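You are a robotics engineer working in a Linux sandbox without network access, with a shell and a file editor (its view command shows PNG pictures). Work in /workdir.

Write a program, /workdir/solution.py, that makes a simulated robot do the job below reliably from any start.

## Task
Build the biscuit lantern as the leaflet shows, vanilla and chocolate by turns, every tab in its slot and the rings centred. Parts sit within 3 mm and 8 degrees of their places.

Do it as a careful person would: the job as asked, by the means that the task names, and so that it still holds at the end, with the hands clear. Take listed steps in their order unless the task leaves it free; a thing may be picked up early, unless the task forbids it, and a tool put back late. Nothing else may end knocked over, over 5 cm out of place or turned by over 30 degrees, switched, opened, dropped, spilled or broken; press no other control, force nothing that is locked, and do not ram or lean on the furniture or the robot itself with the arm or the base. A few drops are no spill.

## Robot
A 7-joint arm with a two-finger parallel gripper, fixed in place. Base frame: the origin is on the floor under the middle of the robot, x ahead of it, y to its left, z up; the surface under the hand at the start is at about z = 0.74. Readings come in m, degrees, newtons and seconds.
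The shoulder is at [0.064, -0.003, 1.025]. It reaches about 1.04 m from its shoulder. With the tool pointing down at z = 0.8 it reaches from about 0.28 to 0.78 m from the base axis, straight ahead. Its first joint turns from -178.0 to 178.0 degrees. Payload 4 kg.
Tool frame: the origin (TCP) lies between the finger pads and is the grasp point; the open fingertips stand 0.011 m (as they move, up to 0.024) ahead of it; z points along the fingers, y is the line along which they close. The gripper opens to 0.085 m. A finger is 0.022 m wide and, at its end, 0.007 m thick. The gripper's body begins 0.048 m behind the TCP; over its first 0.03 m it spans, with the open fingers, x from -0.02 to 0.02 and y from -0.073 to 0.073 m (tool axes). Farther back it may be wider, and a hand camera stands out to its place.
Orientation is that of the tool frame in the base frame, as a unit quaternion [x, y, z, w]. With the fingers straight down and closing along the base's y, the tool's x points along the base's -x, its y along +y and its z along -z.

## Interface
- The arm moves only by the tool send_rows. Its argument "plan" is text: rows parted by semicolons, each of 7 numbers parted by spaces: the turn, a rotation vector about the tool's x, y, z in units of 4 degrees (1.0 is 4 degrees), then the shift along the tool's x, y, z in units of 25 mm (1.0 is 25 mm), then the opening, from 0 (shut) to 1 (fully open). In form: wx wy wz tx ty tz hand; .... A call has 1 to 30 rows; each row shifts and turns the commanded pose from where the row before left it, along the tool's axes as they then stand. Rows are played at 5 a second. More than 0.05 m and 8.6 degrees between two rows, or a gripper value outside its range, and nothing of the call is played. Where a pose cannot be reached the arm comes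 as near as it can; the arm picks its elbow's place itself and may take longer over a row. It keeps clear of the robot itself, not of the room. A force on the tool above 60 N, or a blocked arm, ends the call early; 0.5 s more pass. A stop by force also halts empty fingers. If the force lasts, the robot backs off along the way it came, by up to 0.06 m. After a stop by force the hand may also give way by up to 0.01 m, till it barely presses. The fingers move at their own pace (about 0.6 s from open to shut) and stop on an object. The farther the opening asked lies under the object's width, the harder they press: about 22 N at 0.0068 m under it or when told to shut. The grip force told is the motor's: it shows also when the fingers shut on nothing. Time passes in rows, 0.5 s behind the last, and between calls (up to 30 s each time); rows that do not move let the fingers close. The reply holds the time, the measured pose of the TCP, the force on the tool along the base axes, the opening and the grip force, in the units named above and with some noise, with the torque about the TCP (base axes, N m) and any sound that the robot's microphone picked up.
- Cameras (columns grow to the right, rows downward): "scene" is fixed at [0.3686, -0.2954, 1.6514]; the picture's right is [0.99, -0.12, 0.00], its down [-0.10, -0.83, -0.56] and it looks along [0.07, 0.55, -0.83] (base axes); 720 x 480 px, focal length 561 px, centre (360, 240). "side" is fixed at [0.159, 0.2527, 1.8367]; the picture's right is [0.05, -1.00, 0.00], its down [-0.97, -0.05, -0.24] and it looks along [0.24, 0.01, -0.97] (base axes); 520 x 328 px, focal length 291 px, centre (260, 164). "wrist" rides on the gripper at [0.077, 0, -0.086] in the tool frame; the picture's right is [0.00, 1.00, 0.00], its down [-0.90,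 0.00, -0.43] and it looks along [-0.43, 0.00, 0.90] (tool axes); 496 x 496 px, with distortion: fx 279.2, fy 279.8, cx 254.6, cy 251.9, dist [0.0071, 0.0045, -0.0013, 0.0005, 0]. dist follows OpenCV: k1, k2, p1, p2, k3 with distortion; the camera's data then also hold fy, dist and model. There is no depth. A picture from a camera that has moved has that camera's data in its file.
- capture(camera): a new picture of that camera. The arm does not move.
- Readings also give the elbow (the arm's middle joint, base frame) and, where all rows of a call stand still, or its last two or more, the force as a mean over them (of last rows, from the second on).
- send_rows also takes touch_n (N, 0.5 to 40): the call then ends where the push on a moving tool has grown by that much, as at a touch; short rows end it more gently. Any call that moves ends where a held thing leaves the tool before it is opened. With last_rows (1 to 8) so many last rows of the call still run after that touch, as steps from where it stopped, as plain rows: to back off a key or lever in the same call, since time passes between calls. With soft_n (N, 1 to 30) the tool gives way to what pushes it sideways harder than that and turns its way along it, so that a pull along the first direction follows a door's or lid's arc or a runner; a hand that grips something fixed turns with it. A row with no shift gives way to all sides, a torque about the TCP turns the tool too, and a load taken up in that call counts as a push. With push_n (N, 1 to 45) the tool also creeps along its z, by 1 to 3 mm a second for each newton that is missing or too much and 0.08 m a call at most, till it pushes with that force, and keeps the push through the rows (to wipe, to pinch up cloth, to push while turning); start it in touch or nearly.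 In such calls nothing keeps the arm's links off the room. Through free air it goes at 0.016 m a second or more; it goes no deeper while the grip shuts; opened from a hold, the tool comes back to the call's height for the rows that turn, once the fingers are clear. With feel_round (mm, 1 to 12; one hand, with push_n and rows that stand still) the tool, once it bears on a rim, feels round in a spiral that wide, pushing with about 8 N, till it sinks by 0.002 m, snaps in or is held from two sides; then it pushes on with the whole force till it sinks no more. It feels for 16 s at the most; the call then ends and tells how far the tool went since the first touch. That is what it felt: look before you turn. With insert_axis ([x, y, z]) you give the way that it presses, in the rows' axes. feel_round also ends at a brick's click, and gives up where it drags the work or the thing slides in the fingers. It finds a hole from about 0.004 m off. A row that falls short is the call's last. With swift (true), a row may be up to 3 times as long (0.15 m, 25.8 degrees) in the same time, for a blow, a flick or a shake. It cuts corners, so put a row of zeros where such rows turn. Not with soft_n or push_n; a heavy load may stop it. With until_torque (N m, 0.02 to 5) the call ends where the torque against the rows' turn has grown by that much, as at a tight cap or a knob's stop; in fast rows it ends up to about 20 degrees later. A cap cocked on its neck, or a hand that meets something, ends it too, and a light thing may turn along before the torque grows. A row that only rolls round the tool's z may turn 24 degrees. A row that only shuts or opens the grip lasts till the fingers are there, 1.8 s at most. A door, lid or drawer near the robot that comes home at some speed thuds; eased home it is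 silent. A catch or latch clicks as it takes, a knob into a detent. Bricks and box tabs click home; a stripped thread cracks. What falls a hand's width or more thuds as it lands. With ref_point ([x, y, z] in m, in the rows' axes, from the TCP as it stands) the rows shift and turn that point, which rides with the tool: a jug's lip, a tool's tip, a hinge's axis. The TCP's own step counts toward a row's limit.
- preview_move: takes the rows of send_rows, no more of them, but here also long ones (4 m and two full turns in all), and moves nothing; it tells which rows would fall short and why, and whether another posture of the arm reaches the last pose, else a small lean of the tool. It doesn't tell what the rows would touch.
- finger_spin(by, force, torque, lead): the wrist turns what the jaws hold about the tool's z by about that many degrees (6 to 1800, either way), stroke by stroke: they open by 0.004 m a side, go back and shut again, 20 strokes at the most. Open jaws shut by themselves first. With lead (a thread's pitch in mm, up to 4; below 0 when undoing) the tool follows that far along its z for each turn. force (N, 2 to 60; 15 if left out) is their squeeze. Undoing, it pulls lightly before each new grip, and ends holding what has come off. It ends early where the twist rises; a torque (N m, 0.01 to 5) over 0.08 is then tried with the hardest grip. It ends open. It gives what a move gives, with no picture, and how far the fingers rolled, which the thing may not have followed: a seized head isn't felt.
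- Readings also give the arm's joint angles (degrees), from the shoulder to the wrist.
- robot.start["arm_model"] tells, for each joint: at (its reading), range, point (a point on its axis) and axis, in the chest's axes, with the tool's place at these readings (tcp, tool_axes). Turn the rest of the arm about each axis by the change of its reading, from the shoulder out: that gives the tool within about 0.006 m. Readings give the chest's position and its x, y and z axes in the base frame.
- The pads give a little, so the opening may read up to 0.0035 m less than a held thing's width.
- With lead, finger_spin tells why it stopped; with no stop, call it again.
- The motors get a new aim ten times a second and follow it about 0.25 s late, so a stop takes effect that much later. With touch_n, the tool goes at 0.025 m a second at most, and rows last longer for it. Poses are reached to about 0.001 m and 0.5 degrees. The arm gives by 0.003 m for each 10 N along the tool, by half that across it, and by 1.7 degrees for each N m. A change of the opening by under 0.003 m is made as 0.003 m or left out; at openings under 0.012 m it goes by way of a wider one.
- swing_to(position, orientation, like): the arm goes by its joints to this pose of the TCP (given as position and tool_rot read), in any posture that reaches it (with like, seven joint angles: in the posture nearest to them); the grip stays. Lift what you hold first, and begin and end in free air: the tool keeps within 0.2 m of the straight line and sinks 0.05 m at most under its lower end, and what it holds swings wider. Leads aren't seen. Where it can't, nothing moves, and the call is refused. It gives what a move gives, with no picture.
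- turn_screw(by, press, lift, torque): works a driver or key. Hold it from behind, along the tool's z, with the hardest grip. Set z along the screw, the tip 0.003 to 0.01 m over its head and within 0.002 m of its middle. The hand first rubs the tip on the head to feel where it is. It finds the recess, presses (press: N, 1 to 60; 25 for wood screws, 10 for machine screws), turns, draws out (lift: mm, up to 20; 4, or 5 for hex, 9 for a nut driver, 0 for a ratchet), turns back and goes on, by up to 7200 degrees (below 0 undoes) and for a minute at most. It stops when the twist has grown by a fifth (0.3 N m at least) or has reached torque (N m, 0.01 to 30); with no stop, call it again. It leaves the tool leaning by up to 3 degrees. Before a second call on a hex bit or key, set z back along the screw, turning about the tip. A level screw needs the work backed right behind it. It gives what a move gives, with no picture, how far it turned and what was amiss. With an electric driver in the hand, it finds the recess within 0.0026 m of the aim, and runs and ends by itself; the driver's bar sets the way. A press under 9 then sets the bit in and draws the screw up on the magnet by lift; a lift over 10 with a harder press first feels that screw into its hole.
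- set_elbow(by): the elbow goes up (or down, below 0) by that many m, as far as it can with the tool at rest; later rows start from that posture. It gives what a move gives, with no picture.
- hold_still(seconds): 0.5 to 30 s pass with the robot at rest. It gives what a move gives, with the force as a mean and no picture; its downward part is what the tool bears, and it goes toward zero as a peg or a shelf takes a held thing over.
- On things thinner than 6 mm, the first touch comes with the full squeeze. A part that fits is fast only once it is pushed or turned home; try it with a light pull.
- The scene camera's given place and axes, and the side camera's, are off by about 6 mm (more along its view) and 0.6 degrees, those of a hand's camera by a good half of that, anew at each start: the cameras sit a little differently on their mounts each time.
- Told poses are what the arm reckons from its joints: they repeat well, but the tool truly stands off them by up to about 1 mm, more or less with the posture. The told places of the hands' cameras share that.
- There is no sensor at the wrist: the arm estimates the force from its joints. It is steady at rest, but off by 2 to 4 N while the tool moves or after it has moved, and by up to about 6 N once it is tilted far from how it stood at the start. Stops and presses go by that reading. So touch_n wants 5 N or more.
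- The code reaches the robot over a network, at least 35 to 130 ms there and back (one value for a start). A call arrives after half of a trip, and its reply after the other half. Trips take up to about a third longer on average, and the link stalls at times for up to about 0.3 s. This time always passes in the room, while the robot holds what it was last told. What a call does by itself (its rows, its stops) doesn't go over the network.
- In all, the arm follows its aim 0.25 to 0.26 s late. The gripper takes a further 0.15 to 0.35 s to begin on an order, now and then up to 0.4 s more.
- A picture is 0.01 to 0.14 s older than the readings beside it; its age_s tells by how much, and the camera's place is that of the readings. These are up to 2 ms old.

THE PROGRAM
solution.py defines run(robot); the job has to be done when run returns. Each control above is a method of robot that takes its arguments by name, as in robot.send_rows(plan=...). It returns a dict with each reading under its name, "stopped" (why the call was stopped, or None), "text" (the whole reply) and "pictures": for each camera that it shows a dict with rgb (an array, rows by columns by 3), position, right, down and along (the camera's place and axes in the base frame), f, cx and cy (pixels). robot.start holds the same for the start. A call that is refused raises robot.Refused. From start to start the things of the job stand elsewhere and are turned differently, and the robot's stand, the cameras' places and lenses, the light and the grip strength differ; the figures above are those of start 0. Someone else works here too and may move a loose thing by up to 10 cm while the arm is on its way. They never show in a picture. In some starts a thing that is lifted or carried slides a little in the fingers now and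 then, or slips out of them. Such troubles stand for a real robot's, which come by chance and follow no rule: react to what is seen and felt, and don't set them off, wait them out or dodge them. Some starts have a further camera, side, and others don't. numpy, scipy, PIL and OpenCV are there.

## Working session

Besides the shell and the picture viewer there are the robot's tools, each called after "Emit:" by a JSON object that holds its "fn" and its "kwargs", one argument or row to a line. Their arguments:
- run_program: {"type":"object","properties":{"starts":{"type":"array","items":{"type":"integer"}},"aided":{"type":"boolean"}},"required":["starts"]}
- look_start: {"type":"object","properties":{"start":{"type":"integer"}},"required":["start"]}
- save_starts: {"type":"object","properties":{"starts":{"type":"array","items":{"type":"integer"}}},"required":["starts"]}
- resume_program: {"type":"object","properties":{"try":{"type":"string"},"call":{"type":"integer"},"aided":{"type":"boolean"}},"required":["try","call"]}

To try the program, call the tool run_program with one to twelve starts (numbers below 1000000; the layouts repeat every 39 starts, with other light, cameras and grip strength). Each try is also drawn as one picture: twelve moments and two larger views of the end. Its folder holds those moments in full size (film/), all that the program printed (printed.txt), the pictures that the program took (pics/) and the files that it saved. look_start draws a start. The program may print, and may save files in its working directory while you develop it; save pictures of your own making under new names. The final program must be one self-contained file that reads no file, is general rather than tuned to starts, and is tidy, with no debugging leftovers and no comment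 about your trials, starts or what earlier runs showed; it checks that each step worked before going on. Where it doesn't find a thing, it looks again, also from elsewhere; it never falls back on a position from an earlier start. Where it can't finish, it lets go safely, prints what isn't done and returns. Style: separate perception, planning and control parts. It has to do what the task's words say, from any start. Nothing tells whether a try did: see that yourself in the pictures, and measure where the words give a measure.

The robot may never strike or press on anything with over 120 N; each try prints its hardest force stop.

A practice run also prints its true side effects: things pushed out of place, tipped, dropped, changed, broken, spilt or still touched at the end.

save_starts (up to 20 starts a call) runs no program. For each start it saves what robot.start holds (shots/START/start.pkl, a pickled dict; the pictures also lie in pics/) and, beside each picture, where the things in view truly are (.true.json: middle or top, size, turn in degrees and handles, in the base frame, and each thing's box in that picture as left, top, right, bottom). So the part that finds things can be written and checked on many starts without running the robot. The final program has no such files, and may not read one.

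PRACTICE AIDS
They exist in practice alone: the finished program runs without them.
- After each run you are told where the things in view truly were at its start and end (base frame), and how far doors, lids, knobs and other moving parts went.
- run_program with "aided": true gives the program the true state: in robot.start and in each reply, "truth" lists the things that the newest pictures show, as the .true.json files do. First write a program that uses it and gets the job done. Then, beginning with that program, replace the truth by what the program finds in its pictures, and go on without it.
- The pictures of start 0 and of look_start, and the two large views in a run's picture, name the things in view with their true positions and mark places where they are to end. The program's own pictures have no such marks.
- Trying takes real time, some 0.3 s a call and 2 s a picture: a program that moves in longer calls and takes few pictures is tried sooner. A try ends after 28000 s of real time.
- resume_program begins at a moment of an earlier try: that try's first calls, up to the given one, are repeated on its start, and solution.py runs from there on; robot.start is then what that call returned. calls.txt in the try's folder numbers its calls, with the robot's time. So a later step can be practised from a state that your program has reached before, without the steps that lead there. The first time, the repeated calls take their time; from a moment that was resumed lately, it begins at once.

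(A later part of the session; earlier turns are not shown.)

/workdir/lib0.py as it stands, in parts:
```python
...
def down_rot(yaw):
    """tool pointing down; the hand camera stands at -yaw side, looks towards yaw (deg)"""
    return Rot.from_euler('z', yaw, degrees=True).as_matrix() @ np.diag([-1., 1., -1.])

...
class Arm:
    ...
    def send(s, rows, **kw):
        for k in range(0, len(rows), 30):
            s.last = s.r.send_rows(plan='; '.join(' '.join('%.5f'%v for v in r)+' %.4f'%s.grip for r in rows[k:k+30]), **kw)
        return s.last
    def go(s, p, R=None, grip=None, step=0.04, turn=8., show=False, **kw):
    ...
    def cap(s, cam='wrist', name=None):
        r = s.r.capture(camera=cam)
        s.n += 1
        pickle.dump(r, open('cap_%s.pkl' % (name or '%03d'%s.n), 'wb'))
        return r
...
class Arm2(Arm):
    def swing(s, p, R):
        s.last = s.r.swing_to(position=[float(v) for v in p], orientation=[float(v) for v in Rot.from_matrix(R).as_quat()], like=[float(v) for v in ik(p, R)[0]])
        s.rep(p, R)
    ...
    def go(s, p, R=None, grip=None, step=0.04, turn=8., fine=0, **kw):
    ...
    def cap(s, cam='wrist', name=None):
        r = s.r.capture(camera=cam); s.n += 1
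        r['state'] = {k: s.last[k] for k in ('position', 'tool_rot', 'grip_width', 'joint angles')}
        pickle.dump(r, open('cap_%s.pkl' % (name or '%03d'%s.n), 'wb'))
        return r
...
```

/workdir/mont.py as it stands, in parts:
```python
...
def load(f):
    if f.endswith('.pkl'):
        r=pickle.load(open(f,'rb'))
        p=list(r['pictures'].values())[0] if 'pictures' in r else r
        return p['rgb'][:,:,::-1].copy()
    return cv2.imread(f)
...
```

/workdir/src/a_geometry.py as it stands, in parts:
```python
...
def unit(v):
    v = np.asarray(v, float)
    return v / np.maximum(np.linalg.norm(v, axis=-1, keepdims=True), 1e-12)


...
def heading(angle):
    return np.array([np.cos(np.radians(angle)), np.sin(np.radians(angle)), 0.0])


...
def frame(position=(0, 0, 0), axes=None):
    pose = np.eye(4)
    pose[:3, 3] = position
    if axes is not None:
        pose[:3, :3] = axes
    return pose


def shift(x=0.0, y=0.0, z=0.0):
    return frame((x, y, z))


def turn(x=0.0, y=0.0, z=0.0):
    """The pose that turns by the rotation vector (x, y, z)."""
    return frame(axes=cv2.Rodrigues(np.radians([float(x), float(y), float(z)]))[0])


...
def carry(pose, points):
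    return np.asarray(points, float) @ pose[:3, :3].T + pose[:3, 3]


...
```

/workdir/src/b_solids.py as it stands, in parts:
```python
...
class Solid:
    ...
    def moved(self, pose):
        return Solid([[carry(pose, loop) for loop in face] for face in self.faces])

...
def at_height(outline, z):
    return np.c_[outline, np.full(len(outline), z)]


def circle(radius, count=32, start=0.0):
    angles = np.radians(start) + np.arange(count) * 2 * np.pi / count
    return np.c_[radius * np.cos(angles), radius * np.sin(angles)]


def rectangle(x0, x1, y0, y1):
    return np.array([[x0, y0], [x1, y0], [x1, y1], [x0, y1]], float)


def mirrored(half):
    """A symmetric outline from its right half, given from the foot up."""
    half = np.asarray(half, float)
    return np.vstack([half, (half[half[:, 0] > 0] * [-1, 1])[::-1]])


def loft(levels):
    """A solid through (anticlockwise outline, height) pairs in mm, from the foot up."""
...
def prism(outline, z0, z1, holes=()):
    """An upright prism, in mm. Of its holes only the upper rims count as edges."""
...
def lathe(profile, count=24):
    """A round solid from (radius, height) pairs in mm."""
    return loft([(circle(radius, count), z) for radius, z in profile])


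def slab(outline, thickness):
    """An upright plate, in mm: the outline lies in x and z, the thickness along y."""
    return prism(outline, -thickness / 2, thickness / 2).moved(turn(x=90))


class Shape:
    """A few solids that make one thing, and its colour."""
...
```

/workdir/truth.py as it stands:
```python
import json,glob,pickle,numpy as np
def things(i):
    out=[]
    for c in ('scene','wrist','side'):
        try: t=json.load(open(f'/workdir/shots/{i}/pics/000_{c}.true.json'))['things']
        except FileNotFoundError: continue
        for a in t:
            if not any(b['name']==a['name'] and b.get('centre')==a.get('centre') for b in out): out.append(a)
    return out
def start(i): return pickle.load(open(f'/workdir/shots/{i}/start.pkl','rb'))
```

View /workdir/v/a.png

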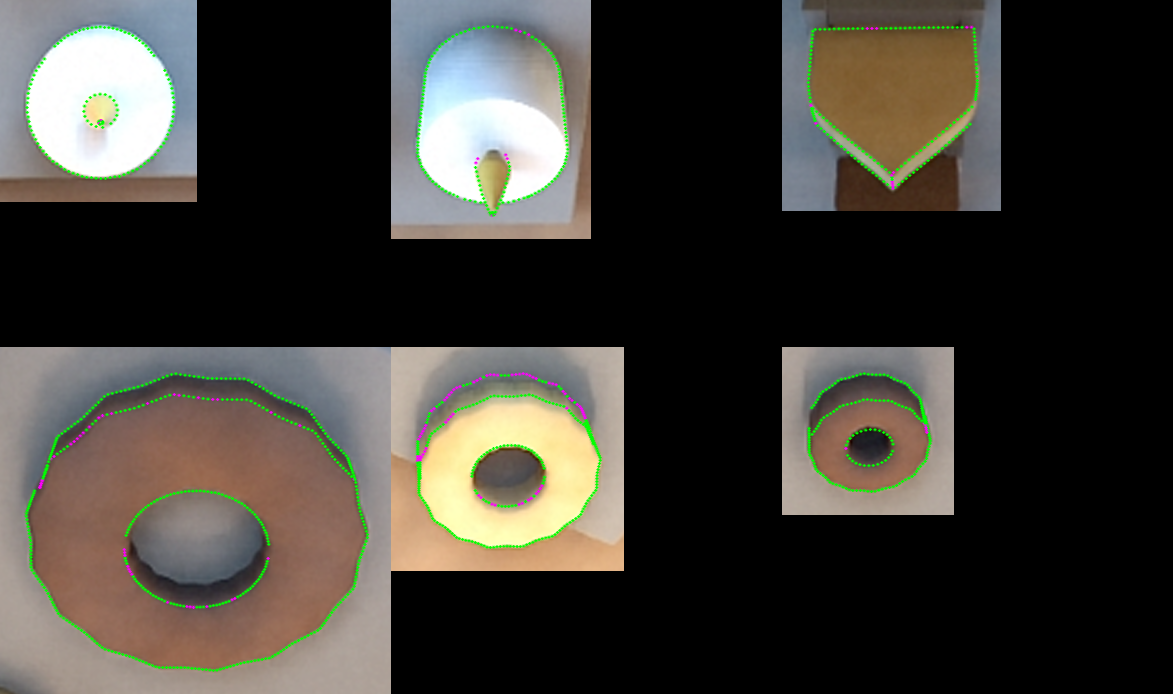

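```bash
cd /workdir; cat > exp6.py <<'EOF'

def run(robot):
    np.set_printoptions(precision=2,suppress=True,linewidth=150)
    a = Arm2(robot)
    a.swing([0.40, 0.30, 0.92], down_rot(200))
    def pose():
        c = robot.capture(camera='wrist')['pictures']['wrist']
        C = np.c_[c['right'], c['down'], c['along']]
        T = np.c_[[0, 1., 0], [-0.9026, 0, -0.4304], [-0.4304, 0, 0.9026]]
        return np.array(a.last['position']), Rot.from_matrix(C@T.T).as_matrix()
    p0, R0 = pose()
    def step(dp, dr, n=1, **kw):
        nonlocal p0, R0
        row = np.r_[R0.T@np.array(dr, float)/4, R0.T@np.array(dp, float)/25]/n
        t=a.last['clock']
        a.send([row]*n+([] if kw else [np.zeros(6)]), **kw)
        p, R = pose()
        print(dp, dr, n, '->', (p-p0)*1e3, np.degrees(Rot.from_matrix(R@R0.T).as_rotvec()), p*1e3, np.degrees(Rot.from_matrix(R@down_rot(200).T).as_rotvec()), round(a.last['clock']-t,1))
        p0, R0 = p, R
    for k in range(4): step((.3, .4, 0), (0, 0, 0))
    step((1, 0, 0), (0, 0, 0)); step((0, -1, 0), (0, 0, 0)); step((0, 0, -1), (0, 0, 0)); step((2, 3, -20), (0, 0, 0), 7)
    for k in range(5): step((0, 0, 0), (.15, 0, 0))
    for k in range(4): step((0, 0, 0), (0, .15, .2))
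    step((0, 0, 0), (-.5, 0, 0)); step((0, 0, 0), (0, -.5, 0)); step((0, 0, 0), (0, 0, -.5))
    step((0, 0, 0), (0, 0, 20.2), 3);step((0, 0, 0), (0, 0, -20.2), 3)
    step((0, 0, -10), (0, 0, 0), 5, touch_n=6)
    step((.3, .4, 0), (0, 0, 0), 1, touch_n=6);step((.3, .4, 0), (0, 0, 0), 1, touch_n=6)
    step((.3, .4, 0), (0, 0, 0), 1, soft_n=10);step((.3, .4, 0), (0, 0, 0), 1, soft_n=10)
    print(a.last['text']); print(robot.start['arm_model'])
EOF
cat lib0.py exp6.py > solution.py
```

```text
(no output)
```

Emit:
{"fn": "run_program", "kwargs": {
  "starts": [0]
}}

```text
start 0: the program ran to its end; ended at 38 s after 56 calls; force stops 0; side effects: none; picture: runs/009_start0/film.png
truly, at the start (base frame, m): vanilla window biscuit middle [0.626, 0.265, 0.799], turned -45.0 degrees; chocolate leaf biscuit middle [0.53, 0.17, 0.775], turned -45.0 degrees; chocolate window biscuit middle [0.58, 0.219, 0.799], turned -45.0 degrees; vanilla leaf biscuit middle [0.488, 0.127, 0.775], turned -45.0 degrees; vanilla window biscuit middle [0.686, 0.205, 0.799], turned -45.0 degrees; chocolate leaf biscuit middle [0.59, 0.11, 0.775], turned -45.0 degrees; chocolate window biscuit middle [0.64, 0.159, 0.799], turned -45.0 degrees; vanilla leaf biscuit middle [0.548, 0.067, 0.775], turned -45.0 degrees; vanilla window biscuit middle [0.746, 0.145, 0.799], turned -45.0 degrees; chocolate leaf biscuit middle [0.651, 0.049, 0.775], turned -45.0 degrees; chocolate window biscuit middle [0.7, 0.099, 0.799], turned -45.0 degrees; vanilla leaf biscuit middle [0.608, 0.007, 0.775], turned -45.0 degrees; battery candle middle [0.345, 0.131, 0.758], turned 56.0 degrees; roof biscuit middle [0.114, 0.375, 0.757], turned -54.0 degrees; largest ring biscuit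 middle [0.343, 0.518, 0.755], turned -74.0 degrees; large ring biscuit middle [0.263, 0.631, 0.755], turned -133.0 degrees
truly, at the end (base frame, m): vanilla window biscuit middle [0.626, 0.265, 0.799], turned -45.0 degrees; chocolate leaf biscuit middle [0.53, 0.17, 0.775], turned -45.0 degrees; chocolate window biscuit middle [0.58, 0.219, 0.799], turned -45.0 degrees; vanilla leaf biscuit middle [0.488, 0.127, 0.775], turned -45.0 degrees; vanilla window biscuit middle [0.686, 0.205, 0.799], turned -45.0 degrees; chocolate leaf biscuit middle [0.59, 0.11, 0.775], turned -45.0 degrees; chocolate window biscuit middle [0.64, 0.159, 0.799], turned -45.0 degrees; vanilla leaf biscuit middle [0.548, 0.067, 0.775], turned -45.0 degrees; vanilla window biscuit middle [0.746, 0.145, 0.799], turned -45.0 degrees; chocolate leaf biscuit middle [0.651, 0.049, 0.775], turned -45.0 degrees; chocolate window biscuit middle [0.7, 0.099, 0.799], turned -45.0 degrees; vanilla leaf biscuit middle [0.608, 0.007, 0.775], turned -45.0 degrees; battery candle middle [0.345, 0.131, 0.758], turned 56.0 degrees; roof biscuit middle [0.114, 0.375, 0.757], turned -54.0 degrees; largest ring biscuit middle [0.343, 0.518, 0.755], turned -74.0 degrees; large ring biscuit middle [0.263, 0.631, 0.755], turned -133.0 degrees
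 0.] [0. 0. 0.] [404.  303.5 898.8] [0.62 0.2  0.23] 1.0
(0, 0, 0) (0, 0.15, 0.2) 1 -> [-0.2  0.1  0.1] [0.02 0.32 0.43] [403.8 303.6 898.9] [0.64 0.52 0.66] 1.1
(0, 0, 0) (0, 0.15, 0.2) 1 -> [0.  0.  0.2] [ 0.01 -0.01 -0.01] [403.8 303.6 899.1] [0.65 0.51 0.65] 1.0
(0, 0, 0) (-0.5, 0, 0) 1 -> [-0.1  0.1  0. ] [-0.47  0.05  0.01] [403.7 303.7 899.1] [0.18 0.56 0.66] 1.0
(0, 0, 0) (0, -0.5, 0) 1 -> [-0.1  0.1 -0.1] [-0.07 -0.49 -0.01] [403.6 303.8 899. ] [0.11 0.07 0.65] 1.0
(0, 0, 0) (0, 0, -0.5) 1 -> [0.  0.  0.1] [-0.01  0.01 -0.51] [403.6 303.8 899.1] [0.1  0.08 0.14] 1.0
(0, 0, 0) (0, 0, 20.2) 3 -> [ 0.2 -0.1 -0.2] [-0.09 -0.06 20.38] [403.8 303.7 898.9] [-0.01  0.04 20.52] 1.4
(0, 0, 0) (0, 0, -20.2) 3 -> [ 0.1 -0.1 -0.1] [  0.34   0.01 -20.27] [403.9 303.6 898.8] [ 0.34 -0.01  0.24] 1.4
(0, 0, -10) (0, 0, 0) 5 -> [ -0.1  -0.3 -10. ] [-0.04  0.04  0.05] [403.8 303.3 888.8] [0.3  0.03 0.29] 1.6
(0.3, 0.4, 0) (0, 0, 0) 1 -> [0.2 1.  0.2] [ 0.01 -0.02  0.01] [404.  304.3 889. ] [0.31 0.01 0.3 ] 0.9
(0.3, 0.4, 0) (0, 0, 0) 1 -> [ 0.  -0.1 -0.2] [-0.    0.01 -0.01] [404.  304.2 888.8] [0.3  0.01 0.29] 0.8
(0.3, 0.4, 0) (0, 0, 0) 1 -> [1.2 1.2 0.2] [0.01 0.02 0.03] [405.2 305.4 889. ] [0.31 0.03 0.32] 0.8
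(0.3, 0.4, 0) (0, 0, 0) 1 -> [0. 0. 0.] [ 0.01 -0.01 -0.  ] [405.2 305.4 889. ] [0.32 0.02 0.32] 0.8
clock: 37.5
position: [0.4052, 0.3054, 0.889]
tool_rot: [0.984, 0.176, 0.0, -0.003]
contact_force: [2.2, -0.7, -0.1]
wrist_torque: [0.24, 0.21, 0.08]
grip_width: 0.0853
grasp_force: 0.0
joint angles: [41.3, 29.9, 0.1, 97.5, -0.3, 52.4, -20.7]
elbow: [0.221, 0.1341, 1.3892]
joints allow a turn about the tool's z of: [210.0, -250.0]
chest position: [0.0001, -0.0, 1.0247]
chest axes: [[1.0, 0.0, 0.0], [0.0, 1.0, 0.0], [0.0, 0.0, 1.0]]
{'at': [51.41, 17.01, 0.15, 92.43, -0.07, 70.48, 128.73], 'range': [[-175.0, 175.0], [-126.0, 126.0], [-175.0, 175.0], [2.0, 145.0], [-175.0, 175.0], [-117.0, 117.0], [-175.0, 175.0]], 'point': [[0.06, 0.0, -0.1284], [0.0642, -0.0034, 0.0], [0.1076, 0.0408, 0.2012], [0.141, 0.0929, 0.4023], [0.2591, 0.2502, 0.333], [0.3214, 0.3282, 0.2977], [0.3214, 0.3285, 0.1302]], 'axis': [[0.0, 0.0, 1.0], [-0.7816, 0.6238, 0.0], [-0.1825, -0.2287, -0.9562], [-0.7801, 0.6257, -0.0007], [-0.5902, -0.7354, 0.3329], [-0.7798, 0.626, 0.0004], [-0.0006, -0.0013, 1.0]], 'slides': [False, False, False, False, False, False, False], 'tcp': [0.3215, 0.3287, -0.0118], 'tool_axes': [[-1.0, 0.0005, -0.0006], [0.0005, 1.0, 0.0013], [0.0006, 0.0013, -1.0]]}
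```

```bash
cd /workdir; head -28 runs/009_start0/printed.txt
```

```text
8.3 [0.4  0.3  0.92] e [ 0.2 -0.4  0.3] [0.07 0.25 0.15] F [0.8, -0.3, 0.2] w 0.0853 0.0 None [ 41  27   0  96   0  57 -20]
(0.3, 0.4, 0) (0, 0, 0) 1 -> [0.  1.3 0. ] [-0.01 -0.03  0.02] [400.2 300.9 920.3] [0.11 0.25 0.26] 1.0
(0.3, 0.4, 0) (0, 0, 0) 1 -> [ 0.  -0.1 -0.1] [ 0.    0.   -0.01] [400.2 300.8 920.2] [0.11 0.25 0.25] 1.0
(0.3, 0.4, 0) (0, 0, 0) 1 -> [0.  0.  0.1] [0. 0. 0.] [400.2 300.8 920.3] [0.11 0.25 0.25] 1.0
(0.3, 0.4, 0) (0, 0, 0) 1 -> [1.1 1.  0.2] [ 0.    0.01 -0.02] [401.3 301.8 920.5] [0.11 0.26 0.23] 1.0
(1, 0, 0) (0, 0, 0) 1 -> [ 1.3 -0.1 -0.1] [ 0.02 -0.01 -0.  ] [402.6 301.7 920.4] [0.13 0.25 0.23] 1.1
(0, -1, 0) (0, 0, 0) 1 -> [-0.3 -1.1 -0.1] [0.01 0.01 0.01] [402.3 300.6 920.3] [0.14 0.25 0.23] 1.0
(0, 0, -1) (0, 0, 0) 1 -> [-0.1 -0.1 -1.2] [-0.02  0.02 -0.01] [402.2 300.5 919.1] [0.12 0.27 0.22] 1.0
(2, 3, -20) (0, 0, 0) 7 -> [  1.9   3.2 -20.4] [ 0.   -0.01  0.02] [404.1 303.7 898.7] [0.13 0.26 0.24] 2.2
(0, 0, 0) (0.15, 0, 0) 1 -> [-0.1 -0.1  0.1] [ 0.01 -0.01  0.  ] [404.  303.6 898.8] [0.14 0.25 0.24] 1.0
(0, 0, 0) (0.15, 0, 0) 1 -> [0. 0. 0.] [-0.    0.01 -0.  ] [404.  303.6 898.8] [0.13 0.25 0.24] 1.1
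(0, 0, 0) (0.15, 0, 0) 1 -> [ 0.1 -0.1  0. ] [ 0.49 -0.06 -0.02] [404.1 303.5 898.8] [0.62 0.19 0.22] 1.0
(0, 0, 0) (0.15, 0, 0) 1 -> [-0.1  0.1  0. ] [-0.  0.  0.] [404.  303.6 898.8] [0.62 0.2  0.23] 1.0
(0, 0, 0) (0.15, 0, 0) 1 -> [ 0.  -0.1  0. ] [-0. -0. -0.] [404.  303.5 898.8] [0.62 0.2  0.23] 1.0
(0, 0, 0) (0, 0.15, 0.2) 1 -> [0. 0. 0.] [0. 0. 0.] [404.  303.5 898.8] [0.62 0.2  0.23] 1.0
(0, 0, 0) (0, 0.15, 0.2) 1 -> [0. 0. 0.] [0. 0. 0.] [404.  303.5 898.8] [0.62 0.2  0.23] 1.0
(0, 0, 0) (0, 0.15, 0.2) 1 -> [-0.2  0.1  0.1] [0.02 0.32 0.43] [403.8 303.6 898.9] [0.64 0.52 0.66] 1.1
(0, 0, 0) (0, 0.15, 0.2) 1 -> [0.  0.  0.2] [ 0.01 -0.01 -0.01] [403.8 303.6 899.1] [0.65 0.51 0.65] 1.0
(0, 0, 0) (-0.5, 0, 0) 1 -> [-0.1  0.1  0. ] [-0.47  0.05  0.01] [403.7 303.7 899.1] [0.18 0.56 0.66] 1.0
(0, 0, 0) (0, -0.5, 0) 1 -> [-0.1  0.1 -0.1] [-0.07 -0.49 -0.01] [403.6 303.8 899. ] [0.11 0.07 0.65] 1.0
(0, 0, 0) (0, 0, -0.5) 1 -> [0.  0.  0.1] [-0.01  0.01 -0.51] [403.6 303.8 899.1] [0.1  0.08 0.14] 1.0
(0, 0, 0) (0, 0, 20.2) 3 -> [ 0.2 -0.1 -0.2] [-0.09 -0.06 20.38] [403.8 303.7 898.9] [-0.01  0.04 20.52] 1.4
(0, 0, 0) (0, 0, -20.2) 3 -> [ 0.1 -0.1 -0.1] [  0.34   0.01 -20.27] [403.9 303.6 898.8] [ 0.34 -0.01  0.24] 1.4
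(0, 0, -10) (0, 0, 0) 5 -> [ -0.1  -0.3 -10. ] [-0.04  0.04  0.05] [403.8 303.3 888.8] [0.3  0.03 0.29] 1.6
(0.3, 0.4, 0) (0, 0, 0) 1 -> [0.2 1.  0.2] [ 0.01 -0.02  0.01] [404.  304.3 889. ] [0.31 0.01 0.3 ] 0.9
(0.3, 0.4, 0) (0, 0, 0) 1 -> [ 0.  -0.1 -0.2] [-0.    0.01 -0.01] [404.  304.2 888.8] [0.3  0.01 0.29] 0.8
(0.3, 0.4, 0) (0, 0, 0) 1 -> [1.2 1.2 0.2] [0.01 0.02 0.03] [405.2 305.4 889. ] [0.31 0.03 0.32] 0.8
(0.3, 0.4, 0) (0, 0, 0) 1 -> [0. 0. 0.] [ 0.01 -0.01 -0.  ] [405.2 305.4 889. ] [0.32 0.02 0.32] 0.8
```

```bash
cd /workdir; python3 - <<'EOF'
from truth import *
for i in range(39):
    s=start(i);p=np.array(s['position']);T=things(i)
    az=lambda c:np.degrees(np.arctan2(c[1],c[0]-0.06))
    A=[az(t['centre']) for t in T]
    w=[t for t in T if 'window' in t['name']]
    print(i,'az %.0f r %.2f z %.2f'%(az(p),np.hypot(p[0]-.06,p[1]),p[2]),'things %.0f..%.0f'%(min(A),max(A)),'rack',w[0]['yaw'],'chest',np.round(s['chest position'],3),np.round(s['chest axes'][0],2),'sc',np.round(s['pictures']['scene']['position'],2),'side' in s['pictures'], np.round(s['joint angles']).astype(int)[[0,1,2,6]])
EOF
```

```text
0 az 51 r 0.42 z 1.01 things 1..82 rack -45.0 chest [ 0.    -0.     1.025] [1. 0. 0.] sc [ 0.37 -0.3   1.65] True [ 51  17   0 129]
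1 az 34 r 0.50 z 0.99 things 8..79 rack -48.0 chest [-0.    -0.     1.025] [1. 0. 0.] sc [-0.37  0.47  1.54] True [ 21  30 -20 138]
2 az 40 r 0.45 z 1.09 things 1..73 rack -43.0 chest [-0.     0.     1.025] [1. 0. 0.] sc [ 0.67 -0.33  1.55] True [ 38  19  -2 140]
3 az 19 r 0.43 z 0.99 things 3..90 rack -45.0 chest [0.    0.    1.025] [1. 0. 0.] sc [-0.72  0.56  1.75] True [-13  26 -48 142]
4 az -7 r 0.40 z 1.07 things -40..49 rack -89.0 chest [ 0.    -0.     1.025] [1. 0. 0.] sc [-0.01  0.6   1.59] True [121 -44  79 142]
5 az 11 r 0.45 z 1.04 things -50..37 rack -89.0 chest [0.    0.    1.025] [1. 0. 0.] sc [-0.08  0.52  1.49] True [-27  34 -65 142]
6 az 76 r 0.48 z 0.99 things 10..88 rack -47.0 chest [0.    0.    1.025] [1. 0. 0.] sc [ 0.7  -0.72  1.58] True [ 76  26   1 104]
7 az 43 r 0.43 z 1.00 things 10..85 rack -40.0 chest [-0.     0.     1.025] [1. 0. 0.] sc [-0.67  0.8   1.71] True [ 36  19  -8 135]
8 az 51 r 0.40 z 1.07 things -2..71 rack -47.0 chest [-0.     0.     1.025] [1. 0. 0.] sc [ 0.4  -0.3   1.67] True [ 50  13  -1 129]
9 az 62 r 0.44 z 1.01 things 2..78 rack -45.0 chest [ 0.    -0.     1.025] [1. 0. 0.] sc [ 0.53 -0.41  1.49] True [ 61  19  -1 117]
10 az -18 r 0.40 z 1.05 things -54..29 rack -85.0 chest [ 0.    -0.     1.025] [1. 0. 0.] sc [-0.15 -0.64  1.38] True [   5   14   29 -154]
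11 az 11 r 0.40 z 1.04 things 14..89 rack -43.0 chest [ 0.    -0.     1.025] [1. 0. 0.] sc [-0.86  0.53  1.56] True [-33  25 -64 146]
12 az 85 r 0.37 z 1.08 things 7..90 rack -44.0 chest [-0.    -0.     1.025] [1. 0. 0.] sc [ 0.73 -0.24  1.51] True [84  8 -1 95]
13 az -55 r 0.40 z 1.03 things -34..28 rack -94.0 chest [0.    0.    1.025] [1. 0. 0.] sc [0.33 0.86 1.42] True [ -56   14    0 -125]
14 az -1 r 0.40 z 1.02 things -39..48 rack -95.0 chest [-0.    -0.     1.025] [1. 0. 0.] sc [0.44 0.87 1.47] True [126 -43  86 137]
15 az -11 r 0.47 z 1.01 things -48..41 rack -86.0 chest [ 0.    -0.     1.025] [1. 0. 0.] sc [ 0.04 -0.69  1.37] True [  17   28   45 -150]
16 az -9 r 0.48 z 1.03 things -53..31 rack -84.0 chest [ 0.    -0.     1.025] [1. 0. 0.] sc [-0.08  1.1   2.05] True [  17   28   43 -155]
17 az 51 r 0.42 z 1.04 things 9..77 rack -42.0 chest [ 0.    -0.     1.025] [1. 0. 0.] sc [ 0.3  -0.33  1.54] True [ 49  16  -2 129]
18 az -44 r 0.50 z 0.99 things -53..28 rack -90.0 chest [-0.    -0.     1.025] [1. 0. 0.] sc [0.12 0.74 1.94] True [ -35   28   15 -130]
19 az -3 r 0.40 z 1.03 things -60..28 rack -90.0 chest [0.    0.    1.025] [1. 0. 0.] sc [-0.02  0.82  1.78] True [126 -51  76 132]
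20 az -26 r 0.41 z 1.07 things -66..34 rack -95.0 chest [-0.     0.     1.025] [1. 0. 0.] sc [0.13 0.65 1.55] True [  -3   14   31 -146]
21 az -44 r 0.50 z 0.99 things -57..35 rack -90.0 chest [0.    0.    1.025] [1. 0. 0.] sc [0.06 0.62 1.52] True [ -36   28   15 -129]
22 az -15 r 0.40 z 1.04 things -52..28 rack -91.0 chest [-0.     0.     1.025] [1. 0. 0.] sc [-0.04 -0.56  1.52] True [  12   15   36 -155]
23 az 49 r 0.40 z 1.01 things 11..75 rack -44.0 chest [-0.    -0.     1.025] [1. 0. 0.] sc [ 0.9  -0.5   1.66] True [ 48  15   0 131]
24 az 46 r 0.42 z 1.03 things 9..82 rack -45.0 chest [-0.    -0.     1.025] [1. 0. 0.] sc [-0.43  0.42  1.53] True [ 44  16  -3 133]
25 az -3 r 0.48 z 0.98 things -45..43 rack -88.0 chest [-0.    -0.     1.025] [1. 0. 0.] sc [-0.18  0.96  1.68] True [  23   30   42 -158]
26 az 84 r 0.45 z 1.01 things 9..87 rack -47.0 chest [0.    0.    1.025] [1. 0. 0.] sc [ 0.62 -0.4   2.  ] True [81 21 -4 95]
27 az 59 r 0.43 z 1.08 things 0..77 rack -42.0 chest [-0.    -0.     1.025] [1. 0. 0.] sc [ 0.9  -0.64  1.6 ] True [ 58  16  -1 121]
28 az -30 r 0.48 z 1.02 things -58..42 rack -93.0 chest [ 0.    -0.     1.025] [1. 0. 0.] sc [-0.21 -1.4   1.76] True [ -12   26   29 -139]
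29 az 10 r 0.48 z 1.01 things -6..69 rack -45.0 chest [0.    0.    1.025] [1. 0. 0.] sc [-0.31  0.46  1.63] True [-21  36 -55 146]
30 az 39 r 0.50 z 1.03 things -42..51 rack -88.0 chest [-0.     0.     1.025] [1. 0. 0.] sc [-0.12  0.87  1.82] True [ 35  26  -6 139]
31 az -2 r 0.46 z 1.01 things 16..79 rack -47.0 chest [-0.     0.     1.025] [1. 0. 0.] sc [-0.25  0.59  1.64] True [-40  38 -70 150]
32 az 26 r 0.40 z 1.01 things -58..40 rack -92.0 chest [-0.    -0.     1.025] [1. 0. 0.] sc [-0.15 -0.95  1.55] True [ -4  20 -40 141]
33 az -43 r 0.41 z 1.05 things -47..58 rack -88.0 chest [0.    0.    1.025] [1. 0. 0.] sc [-0.11  0.89  1.82] True [ -38   15    6 -135]
34 az 74 r 0.44 z 1.07 things 4..77 rack -45.0 chest [-0.     0.     1.025] [1. 0. 0.] sc [ 0.67 -0.38  1.45] True [ 70  18  -6 105]
35 az 24 r 0.40 z 1.01 things 11..90 rack -40.0 chest [-0.    -0.     1.025] [1. 0. 0.] sc [-0.47  0.51  1.48] True [ -7  20 -42 142]
36 az -16 r 0.49 z 1.03 things -61..30 rack -90.0 chest [0.    0.    1.025] [1. 0. 0.] sc [ 0.04 -0.45  1.72] True [  10   28   43 -147]
37 az 28 r 0.44 z 1.00 things -41..35 rack -93.0 chest [0.    0.    1.025] [1. 0. 0.] sc [ 0.12 -0.88  1.77] True [  5  24 -33 140]
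38 az 21 r 0.37 z 0.99 things -39..50 rack -86.0 chest [-0.    -0.     1.025] [1. 0. 0.] sc [ 0.21 -0.55  1.52] True [-15  17 -47 144]
```

```bash
cd /workdir; cat > src/c_parts.py <<'EOF'
# The hand, in the tool's axes.

FULL_OPENING = 85 * MM
HALF_PAD = 11 * MM


def tip_ahead(opening):
    """How far the fingertips stand ahead of the TCP: they swing forward as they shut."""
    return 11 * MM + np.sqrt((57.5 * MM) ** 2 - (opening / 2 - 5.6 * MM) ** 2) - 44 * MM


@functools.cache
def hand_at(half_millimetres):
    y, tip = half_millimetres / 4, tip_ahead(half_millimetres / 2 * MM) / MM
    finger = [box(-11, 11, y, y + 7.5, tip - 38, tip),
              loft([(rectangle(-13.5, 13.5, y + 1, y + 31), tip - 46), (rectangle(-7.5, 7.5, y + 3, y + 13.5), tip - 6.5)]),
              loft([(rectangle(-20, 20, 7, 62 + y / 3.5), -75), (rectangle(-20, 20, y + 2, y + 32), tip - 42)])]
    body = [box(-22, 22, -68, 68, -95, -66), lathe([(46, -300), (46, -95), (38, -78)], 12),
            box(-58, 0, -30, 30, -130, -84), box(30, 97, -26, 26, -126, -92), lathe([(78, -230), (78, -160)], 12)]
    return Shape(finger + [solid.moved(turn(z=180)) for solid in finger] + body, spacing=2 * MM)


def hand_shape(opening):
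    return hand_at(round(min(opening, FULL_OPENING) / MM * 2))


class Grip:
    """A way to hold a part: the tool's pose in the part's axes, the width held, and how much it is disliked."""

    def __init__(self, tool, width, slack, cost):
        self.tool = tool
        self.width = width
        self.approach_opening = min(width + 2 * slack, FULL_OPENING)
        self.release_opening = min(width + 9 * MM, FULL_OPENING)
        self.cost = cost


def grips(closing, down, deepest, width, tilts, cost=0.0, slack=8.0):
    """Grips that close along `closing` and reach along `down` to the point `deepest` (mm), tilted by each of `tilts`."""
    closing, down = unit(closing), unit(down)
    side = np.cross(closing, down)
    found = []
    for tilt in tilts:
        cos, sin = np.cos(np.radians(tilt)), np.sin(np.radians(tilt))
        along = down * cos + side * sin
        tips = np.array(deepest) * MM + HALF_PAD * (side * cos * np.clip(tilt / 30, -1, 1) - down * abs(sin))
        tool = frame(tips - along * tip_ahead(width * MM), np.c_[np.cross(closing, along), closing, along])
        found += [Grip(tool @ turn(z=flip), width * MM, slack * MM, cost) for flip in (0, 180)]
    return found


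# The parts. Each has z up as it stands in the lantern.

class Kind:
    """A kind of thing: its shape, the turns that leave it alike, the ways it can rest, and the ways to hold it."""

    def __init__(self, name, shape, turns=1, rests=(), holds=(), patches=()):
        self.name = name
        self.shape = shape
        self.alike = [turn(z=360 * k / turns) for k in range(turns)]
        self.rests = [np.eye(4), *rests]
        self.grips = list(holds)
        self.patches = list(patches)


X, Y, Z = np.eye(3)
SMALL_TILTS = (0, -8, 8, -16, 16, -24, 24, -32, 32)
LARGE_TILTS = (-40, 40, -50, 50, -60, 60, -70, 70)
FLAT = [turn(x=90), turn(x=-90)]
ON_EDGE = [turn(y=90), turn(y=-90)]

SLOT_RADIUS = 48.25
WINDOW_HEIGHT = 80
BASE_THICKNESS = 12
ROOF_THICKNESS = 14
RING_THICKNESS = 11
BASE_ABOVE_TABLE = 24 * MM
TRAY_HEIGHT = 10 * MM


def hexagon(thickness, colour):
    slot = rectangle(SLOT_RADIUS - 4.15, SLOT_RADIUS + 4.15, -13.6, 13.6)
    slots = [carry(turn(z=60 * k), at_height(slot, 0))[:, :2] for k in range(6)]
    return Shape([prism(circle(71.6, 6, 30), -thickness, 0, slots + [circle(19.55)])], colour)


def tab(length):
    return slab(mirrored([(10.5, -length), (12.5, 2 - length), (12.5, 0)]), 7)


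def window(colour, pane):
    body = box(-24, 24, -3.5, 3.5, 0, WINDOW_HEIGHT)
    shape = Shape([body, tab(11), tab(6).moved(shift(z=WINDOW_HEIGHT * MM) @ turn(y=180))], colour)
    holds = grips(Y, -Z, (0, 0, 58), 7, SMALL_TILTS) + grips(X, -Z, (0, 0, 55), 48, SMALL_TILTS + LARGE_TILTS[:2], 2.5)
    for side in (1, -1):
        holds += grips(Y, -Z, (12 * side, 0, 56), 7, (40 * side, 50 * side), 3)
        holds += grips(X, side * Y, (0, 2.3 * side, 58), 48, [-side * tilt for tilt in (30, 40, 50, 60)], 3)
    glass = slab(mirrored([(13.2, 14), (13.2, 49), (10, 58), (0, 70)]), 7.2)
    return Kind(colour + " window", shape, 2, FLAT + ON_EDGE + [turn(y=180)], holds, [(pane, glass)])


def leaf(colour):
    shape = Shape([slab(mirrored([(17, 0), (17, 14), (15.7, 19), (8, 26.7), (0, 33.8)]), 7), tab(7)], colour, MM)
    holds = grips(X, -Z, (0, 0, 3.5), 34, SMALL_TILTS) + grips(Y, -Z, (0, 0, 12), 7, SMALL_TILTS + LARGE_TILTS[:4], 2)
    for side in (1, -1):
        holds += grips(X, side * Y, (0, 2.3 * side, 8), 34, [-side * tilt for tilt in (30, 40, 50, 60)], 3)
    return Kind(colour + " leaf", shape, 2, FLAT + ON_EDGE + [turn(y=133), turn(y=-133)], holds)


def ring(name, colour, radius, hole):
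    outline = circle(radius * np.where(np.arange(32) % 2, 1, 0.967))
    shape = Shape([prism(outline, -RING_THICKNESS, 0, [circle(hole)])], colour)
    return Kind(name + " ring", shape, 16, FLAT[:1], grips(Y, -Z, (0, 0, -9), radius * 1.962, SMALL_TILTS))


def candle():
    flame = lathe([(3.2, 31), (4.2, 34.5), (2.6, 42), (0.5, 48)], 10)
    shape = Shape([lathe([(17, 0), (18.5, 1.5), (18.5, 29.5), (17, 31)]), flame], "white")
    holds = grips(Y, -Z, (0, 0, 15), 37, SMALL_TILTS + LARGE_TILTS)
    return Kind("candle", shape, 24, FLAT[:1] + [turn(x=24), turn(x=180)], holds, [("gold", flame)])


def finial():
    outer, inner = np.radians(np.linspace(-90, 59, 14)), np.radians(np.linspace(45, -90, 12)[1:])
    half = np.vstack([np.c_[16 * np.cos(outer), 29.5 + 16 * np.sin(outer)],
                      np.c_[11.7 * np.cos(inner), 34.9 + 11.7 * np.sin(inner)]])
    shape = Shape([lathe([(3, -16), (4.1, -14.5), (4.1, 0)], 12), lathe([(8.5, 0), (9, 1), (9, 13.5), (8, 15)]),
                   slab(mirrored(half.round(3)), 6.5)], "gold", MM)
    holds = grips(Y, -Z, (0, 0, 17), 6.5, SMALL_TILTS + LARGE_TILTS[:4], slack=10)
    for side, roll in itertools.product((1, -1), (0, -20, 20)):
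        holds += grips(heading(roll), side * heading(roll + 90), (0, 3.5 * side, 29.5), 32,
                       [-side * tilt for tilt in (30, 40, 50, 60)], 3 + abs(roll) / 20)
    return Kind("finial", shape, 2, [turn(x=90) @ turn(z=roll) for roll in (0, -20, 20, 90)], holds)


FLAVOURS = ("vanilla", "chocolate")
BASE = Kind("base", hexagon(BASE_THICKNESS - 1, "chocolate"), 6)
ROOF = Kind("roof", hexagon(ROOF_THICKNESS, "vanilla"), 6, holds=grips(X, -Z, (39.1, 0, -12), 45.8, SMALL_TILTS[:5]))
WINDOWS = {"vanilla": window("vanilla", "red"), "chocolate": window("chocolate", "gold")}
LEAVES = {flavour: leaf(flavour) for flavour in FLAVOURS}
RINGS = [ring("largest", "chocolate", 41, 17), ring("large", "vanilla", 35.5, 14.5),
         ring("middle", "chocolate", 28.8, 12), ring("small", "vanilla", 22, 8.8), ring("smallest", "chocolate", 14.8, 5.5)]
CANDLE = candle()
FINIAL = finial()


EOF
cat > exp7.py <<'EOF'

def run(robot):
    a = Arm2(robot)
    best = None
    for name, p in robot.start['pictures'].items():
        rgb = cv2.GaussianBlur(p['rgb'].astype(np.float32), (0, 0), 1)+8
        m = (np.log(rgb[..., 2]/rgb[..., 0]) > 0.6).astype(np.uint8)
        m = cv2.morphologyEx(m, cv2.MORPH_CLOSE, np.ones((9, 9), np.uint8))
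    import json
    T = json.load(open('/workdir/layouts.json'))
    p0 = np.array(robot.start['position'])
    k = min(T, key=lambda k: np.linalg.norm(np.array(T[k][0])-p0)); mid = T[k][1]
    def pose(az, spin, r=0.48, z=1.02):
        return np.array([0.06+r*np.cos(np.radians(az)), r*np.sin(np.radians(az)), z]), down_rot(spin+az-180)
    azs = mid+np.array([-55, -27, 0, 27, 55])
    a.swing(*pose(np.degrees(np.arctan2(p0[1], p0[0]-.06)), 0, 0.45, 1.05))
    for i, az in enumerate(azs):
        a.go(*pose(az, -60)); a.cap()
        if i == 0: a.cap('scene')
    a.cap('scene')
    for az in azs[::-1]:
        a.go(*pose(az, 90)); a.cap()
EOF
python3 - <<'EOF'
from truth import *
out={}
for i in range(39):
    s=start(i);T=things(i)
    A=[np.degrees(np.arctan2(t['centre'][1],t['centre'][0]-0.06)) for t in T]
    out[i]=(list(s['position']),(min(A)+max(A))/2+5)
json.dump(out,open('layouts.json','w'))
EOF
cat lib0.py exp7.py > solution.py
```

```text
(no output)
```

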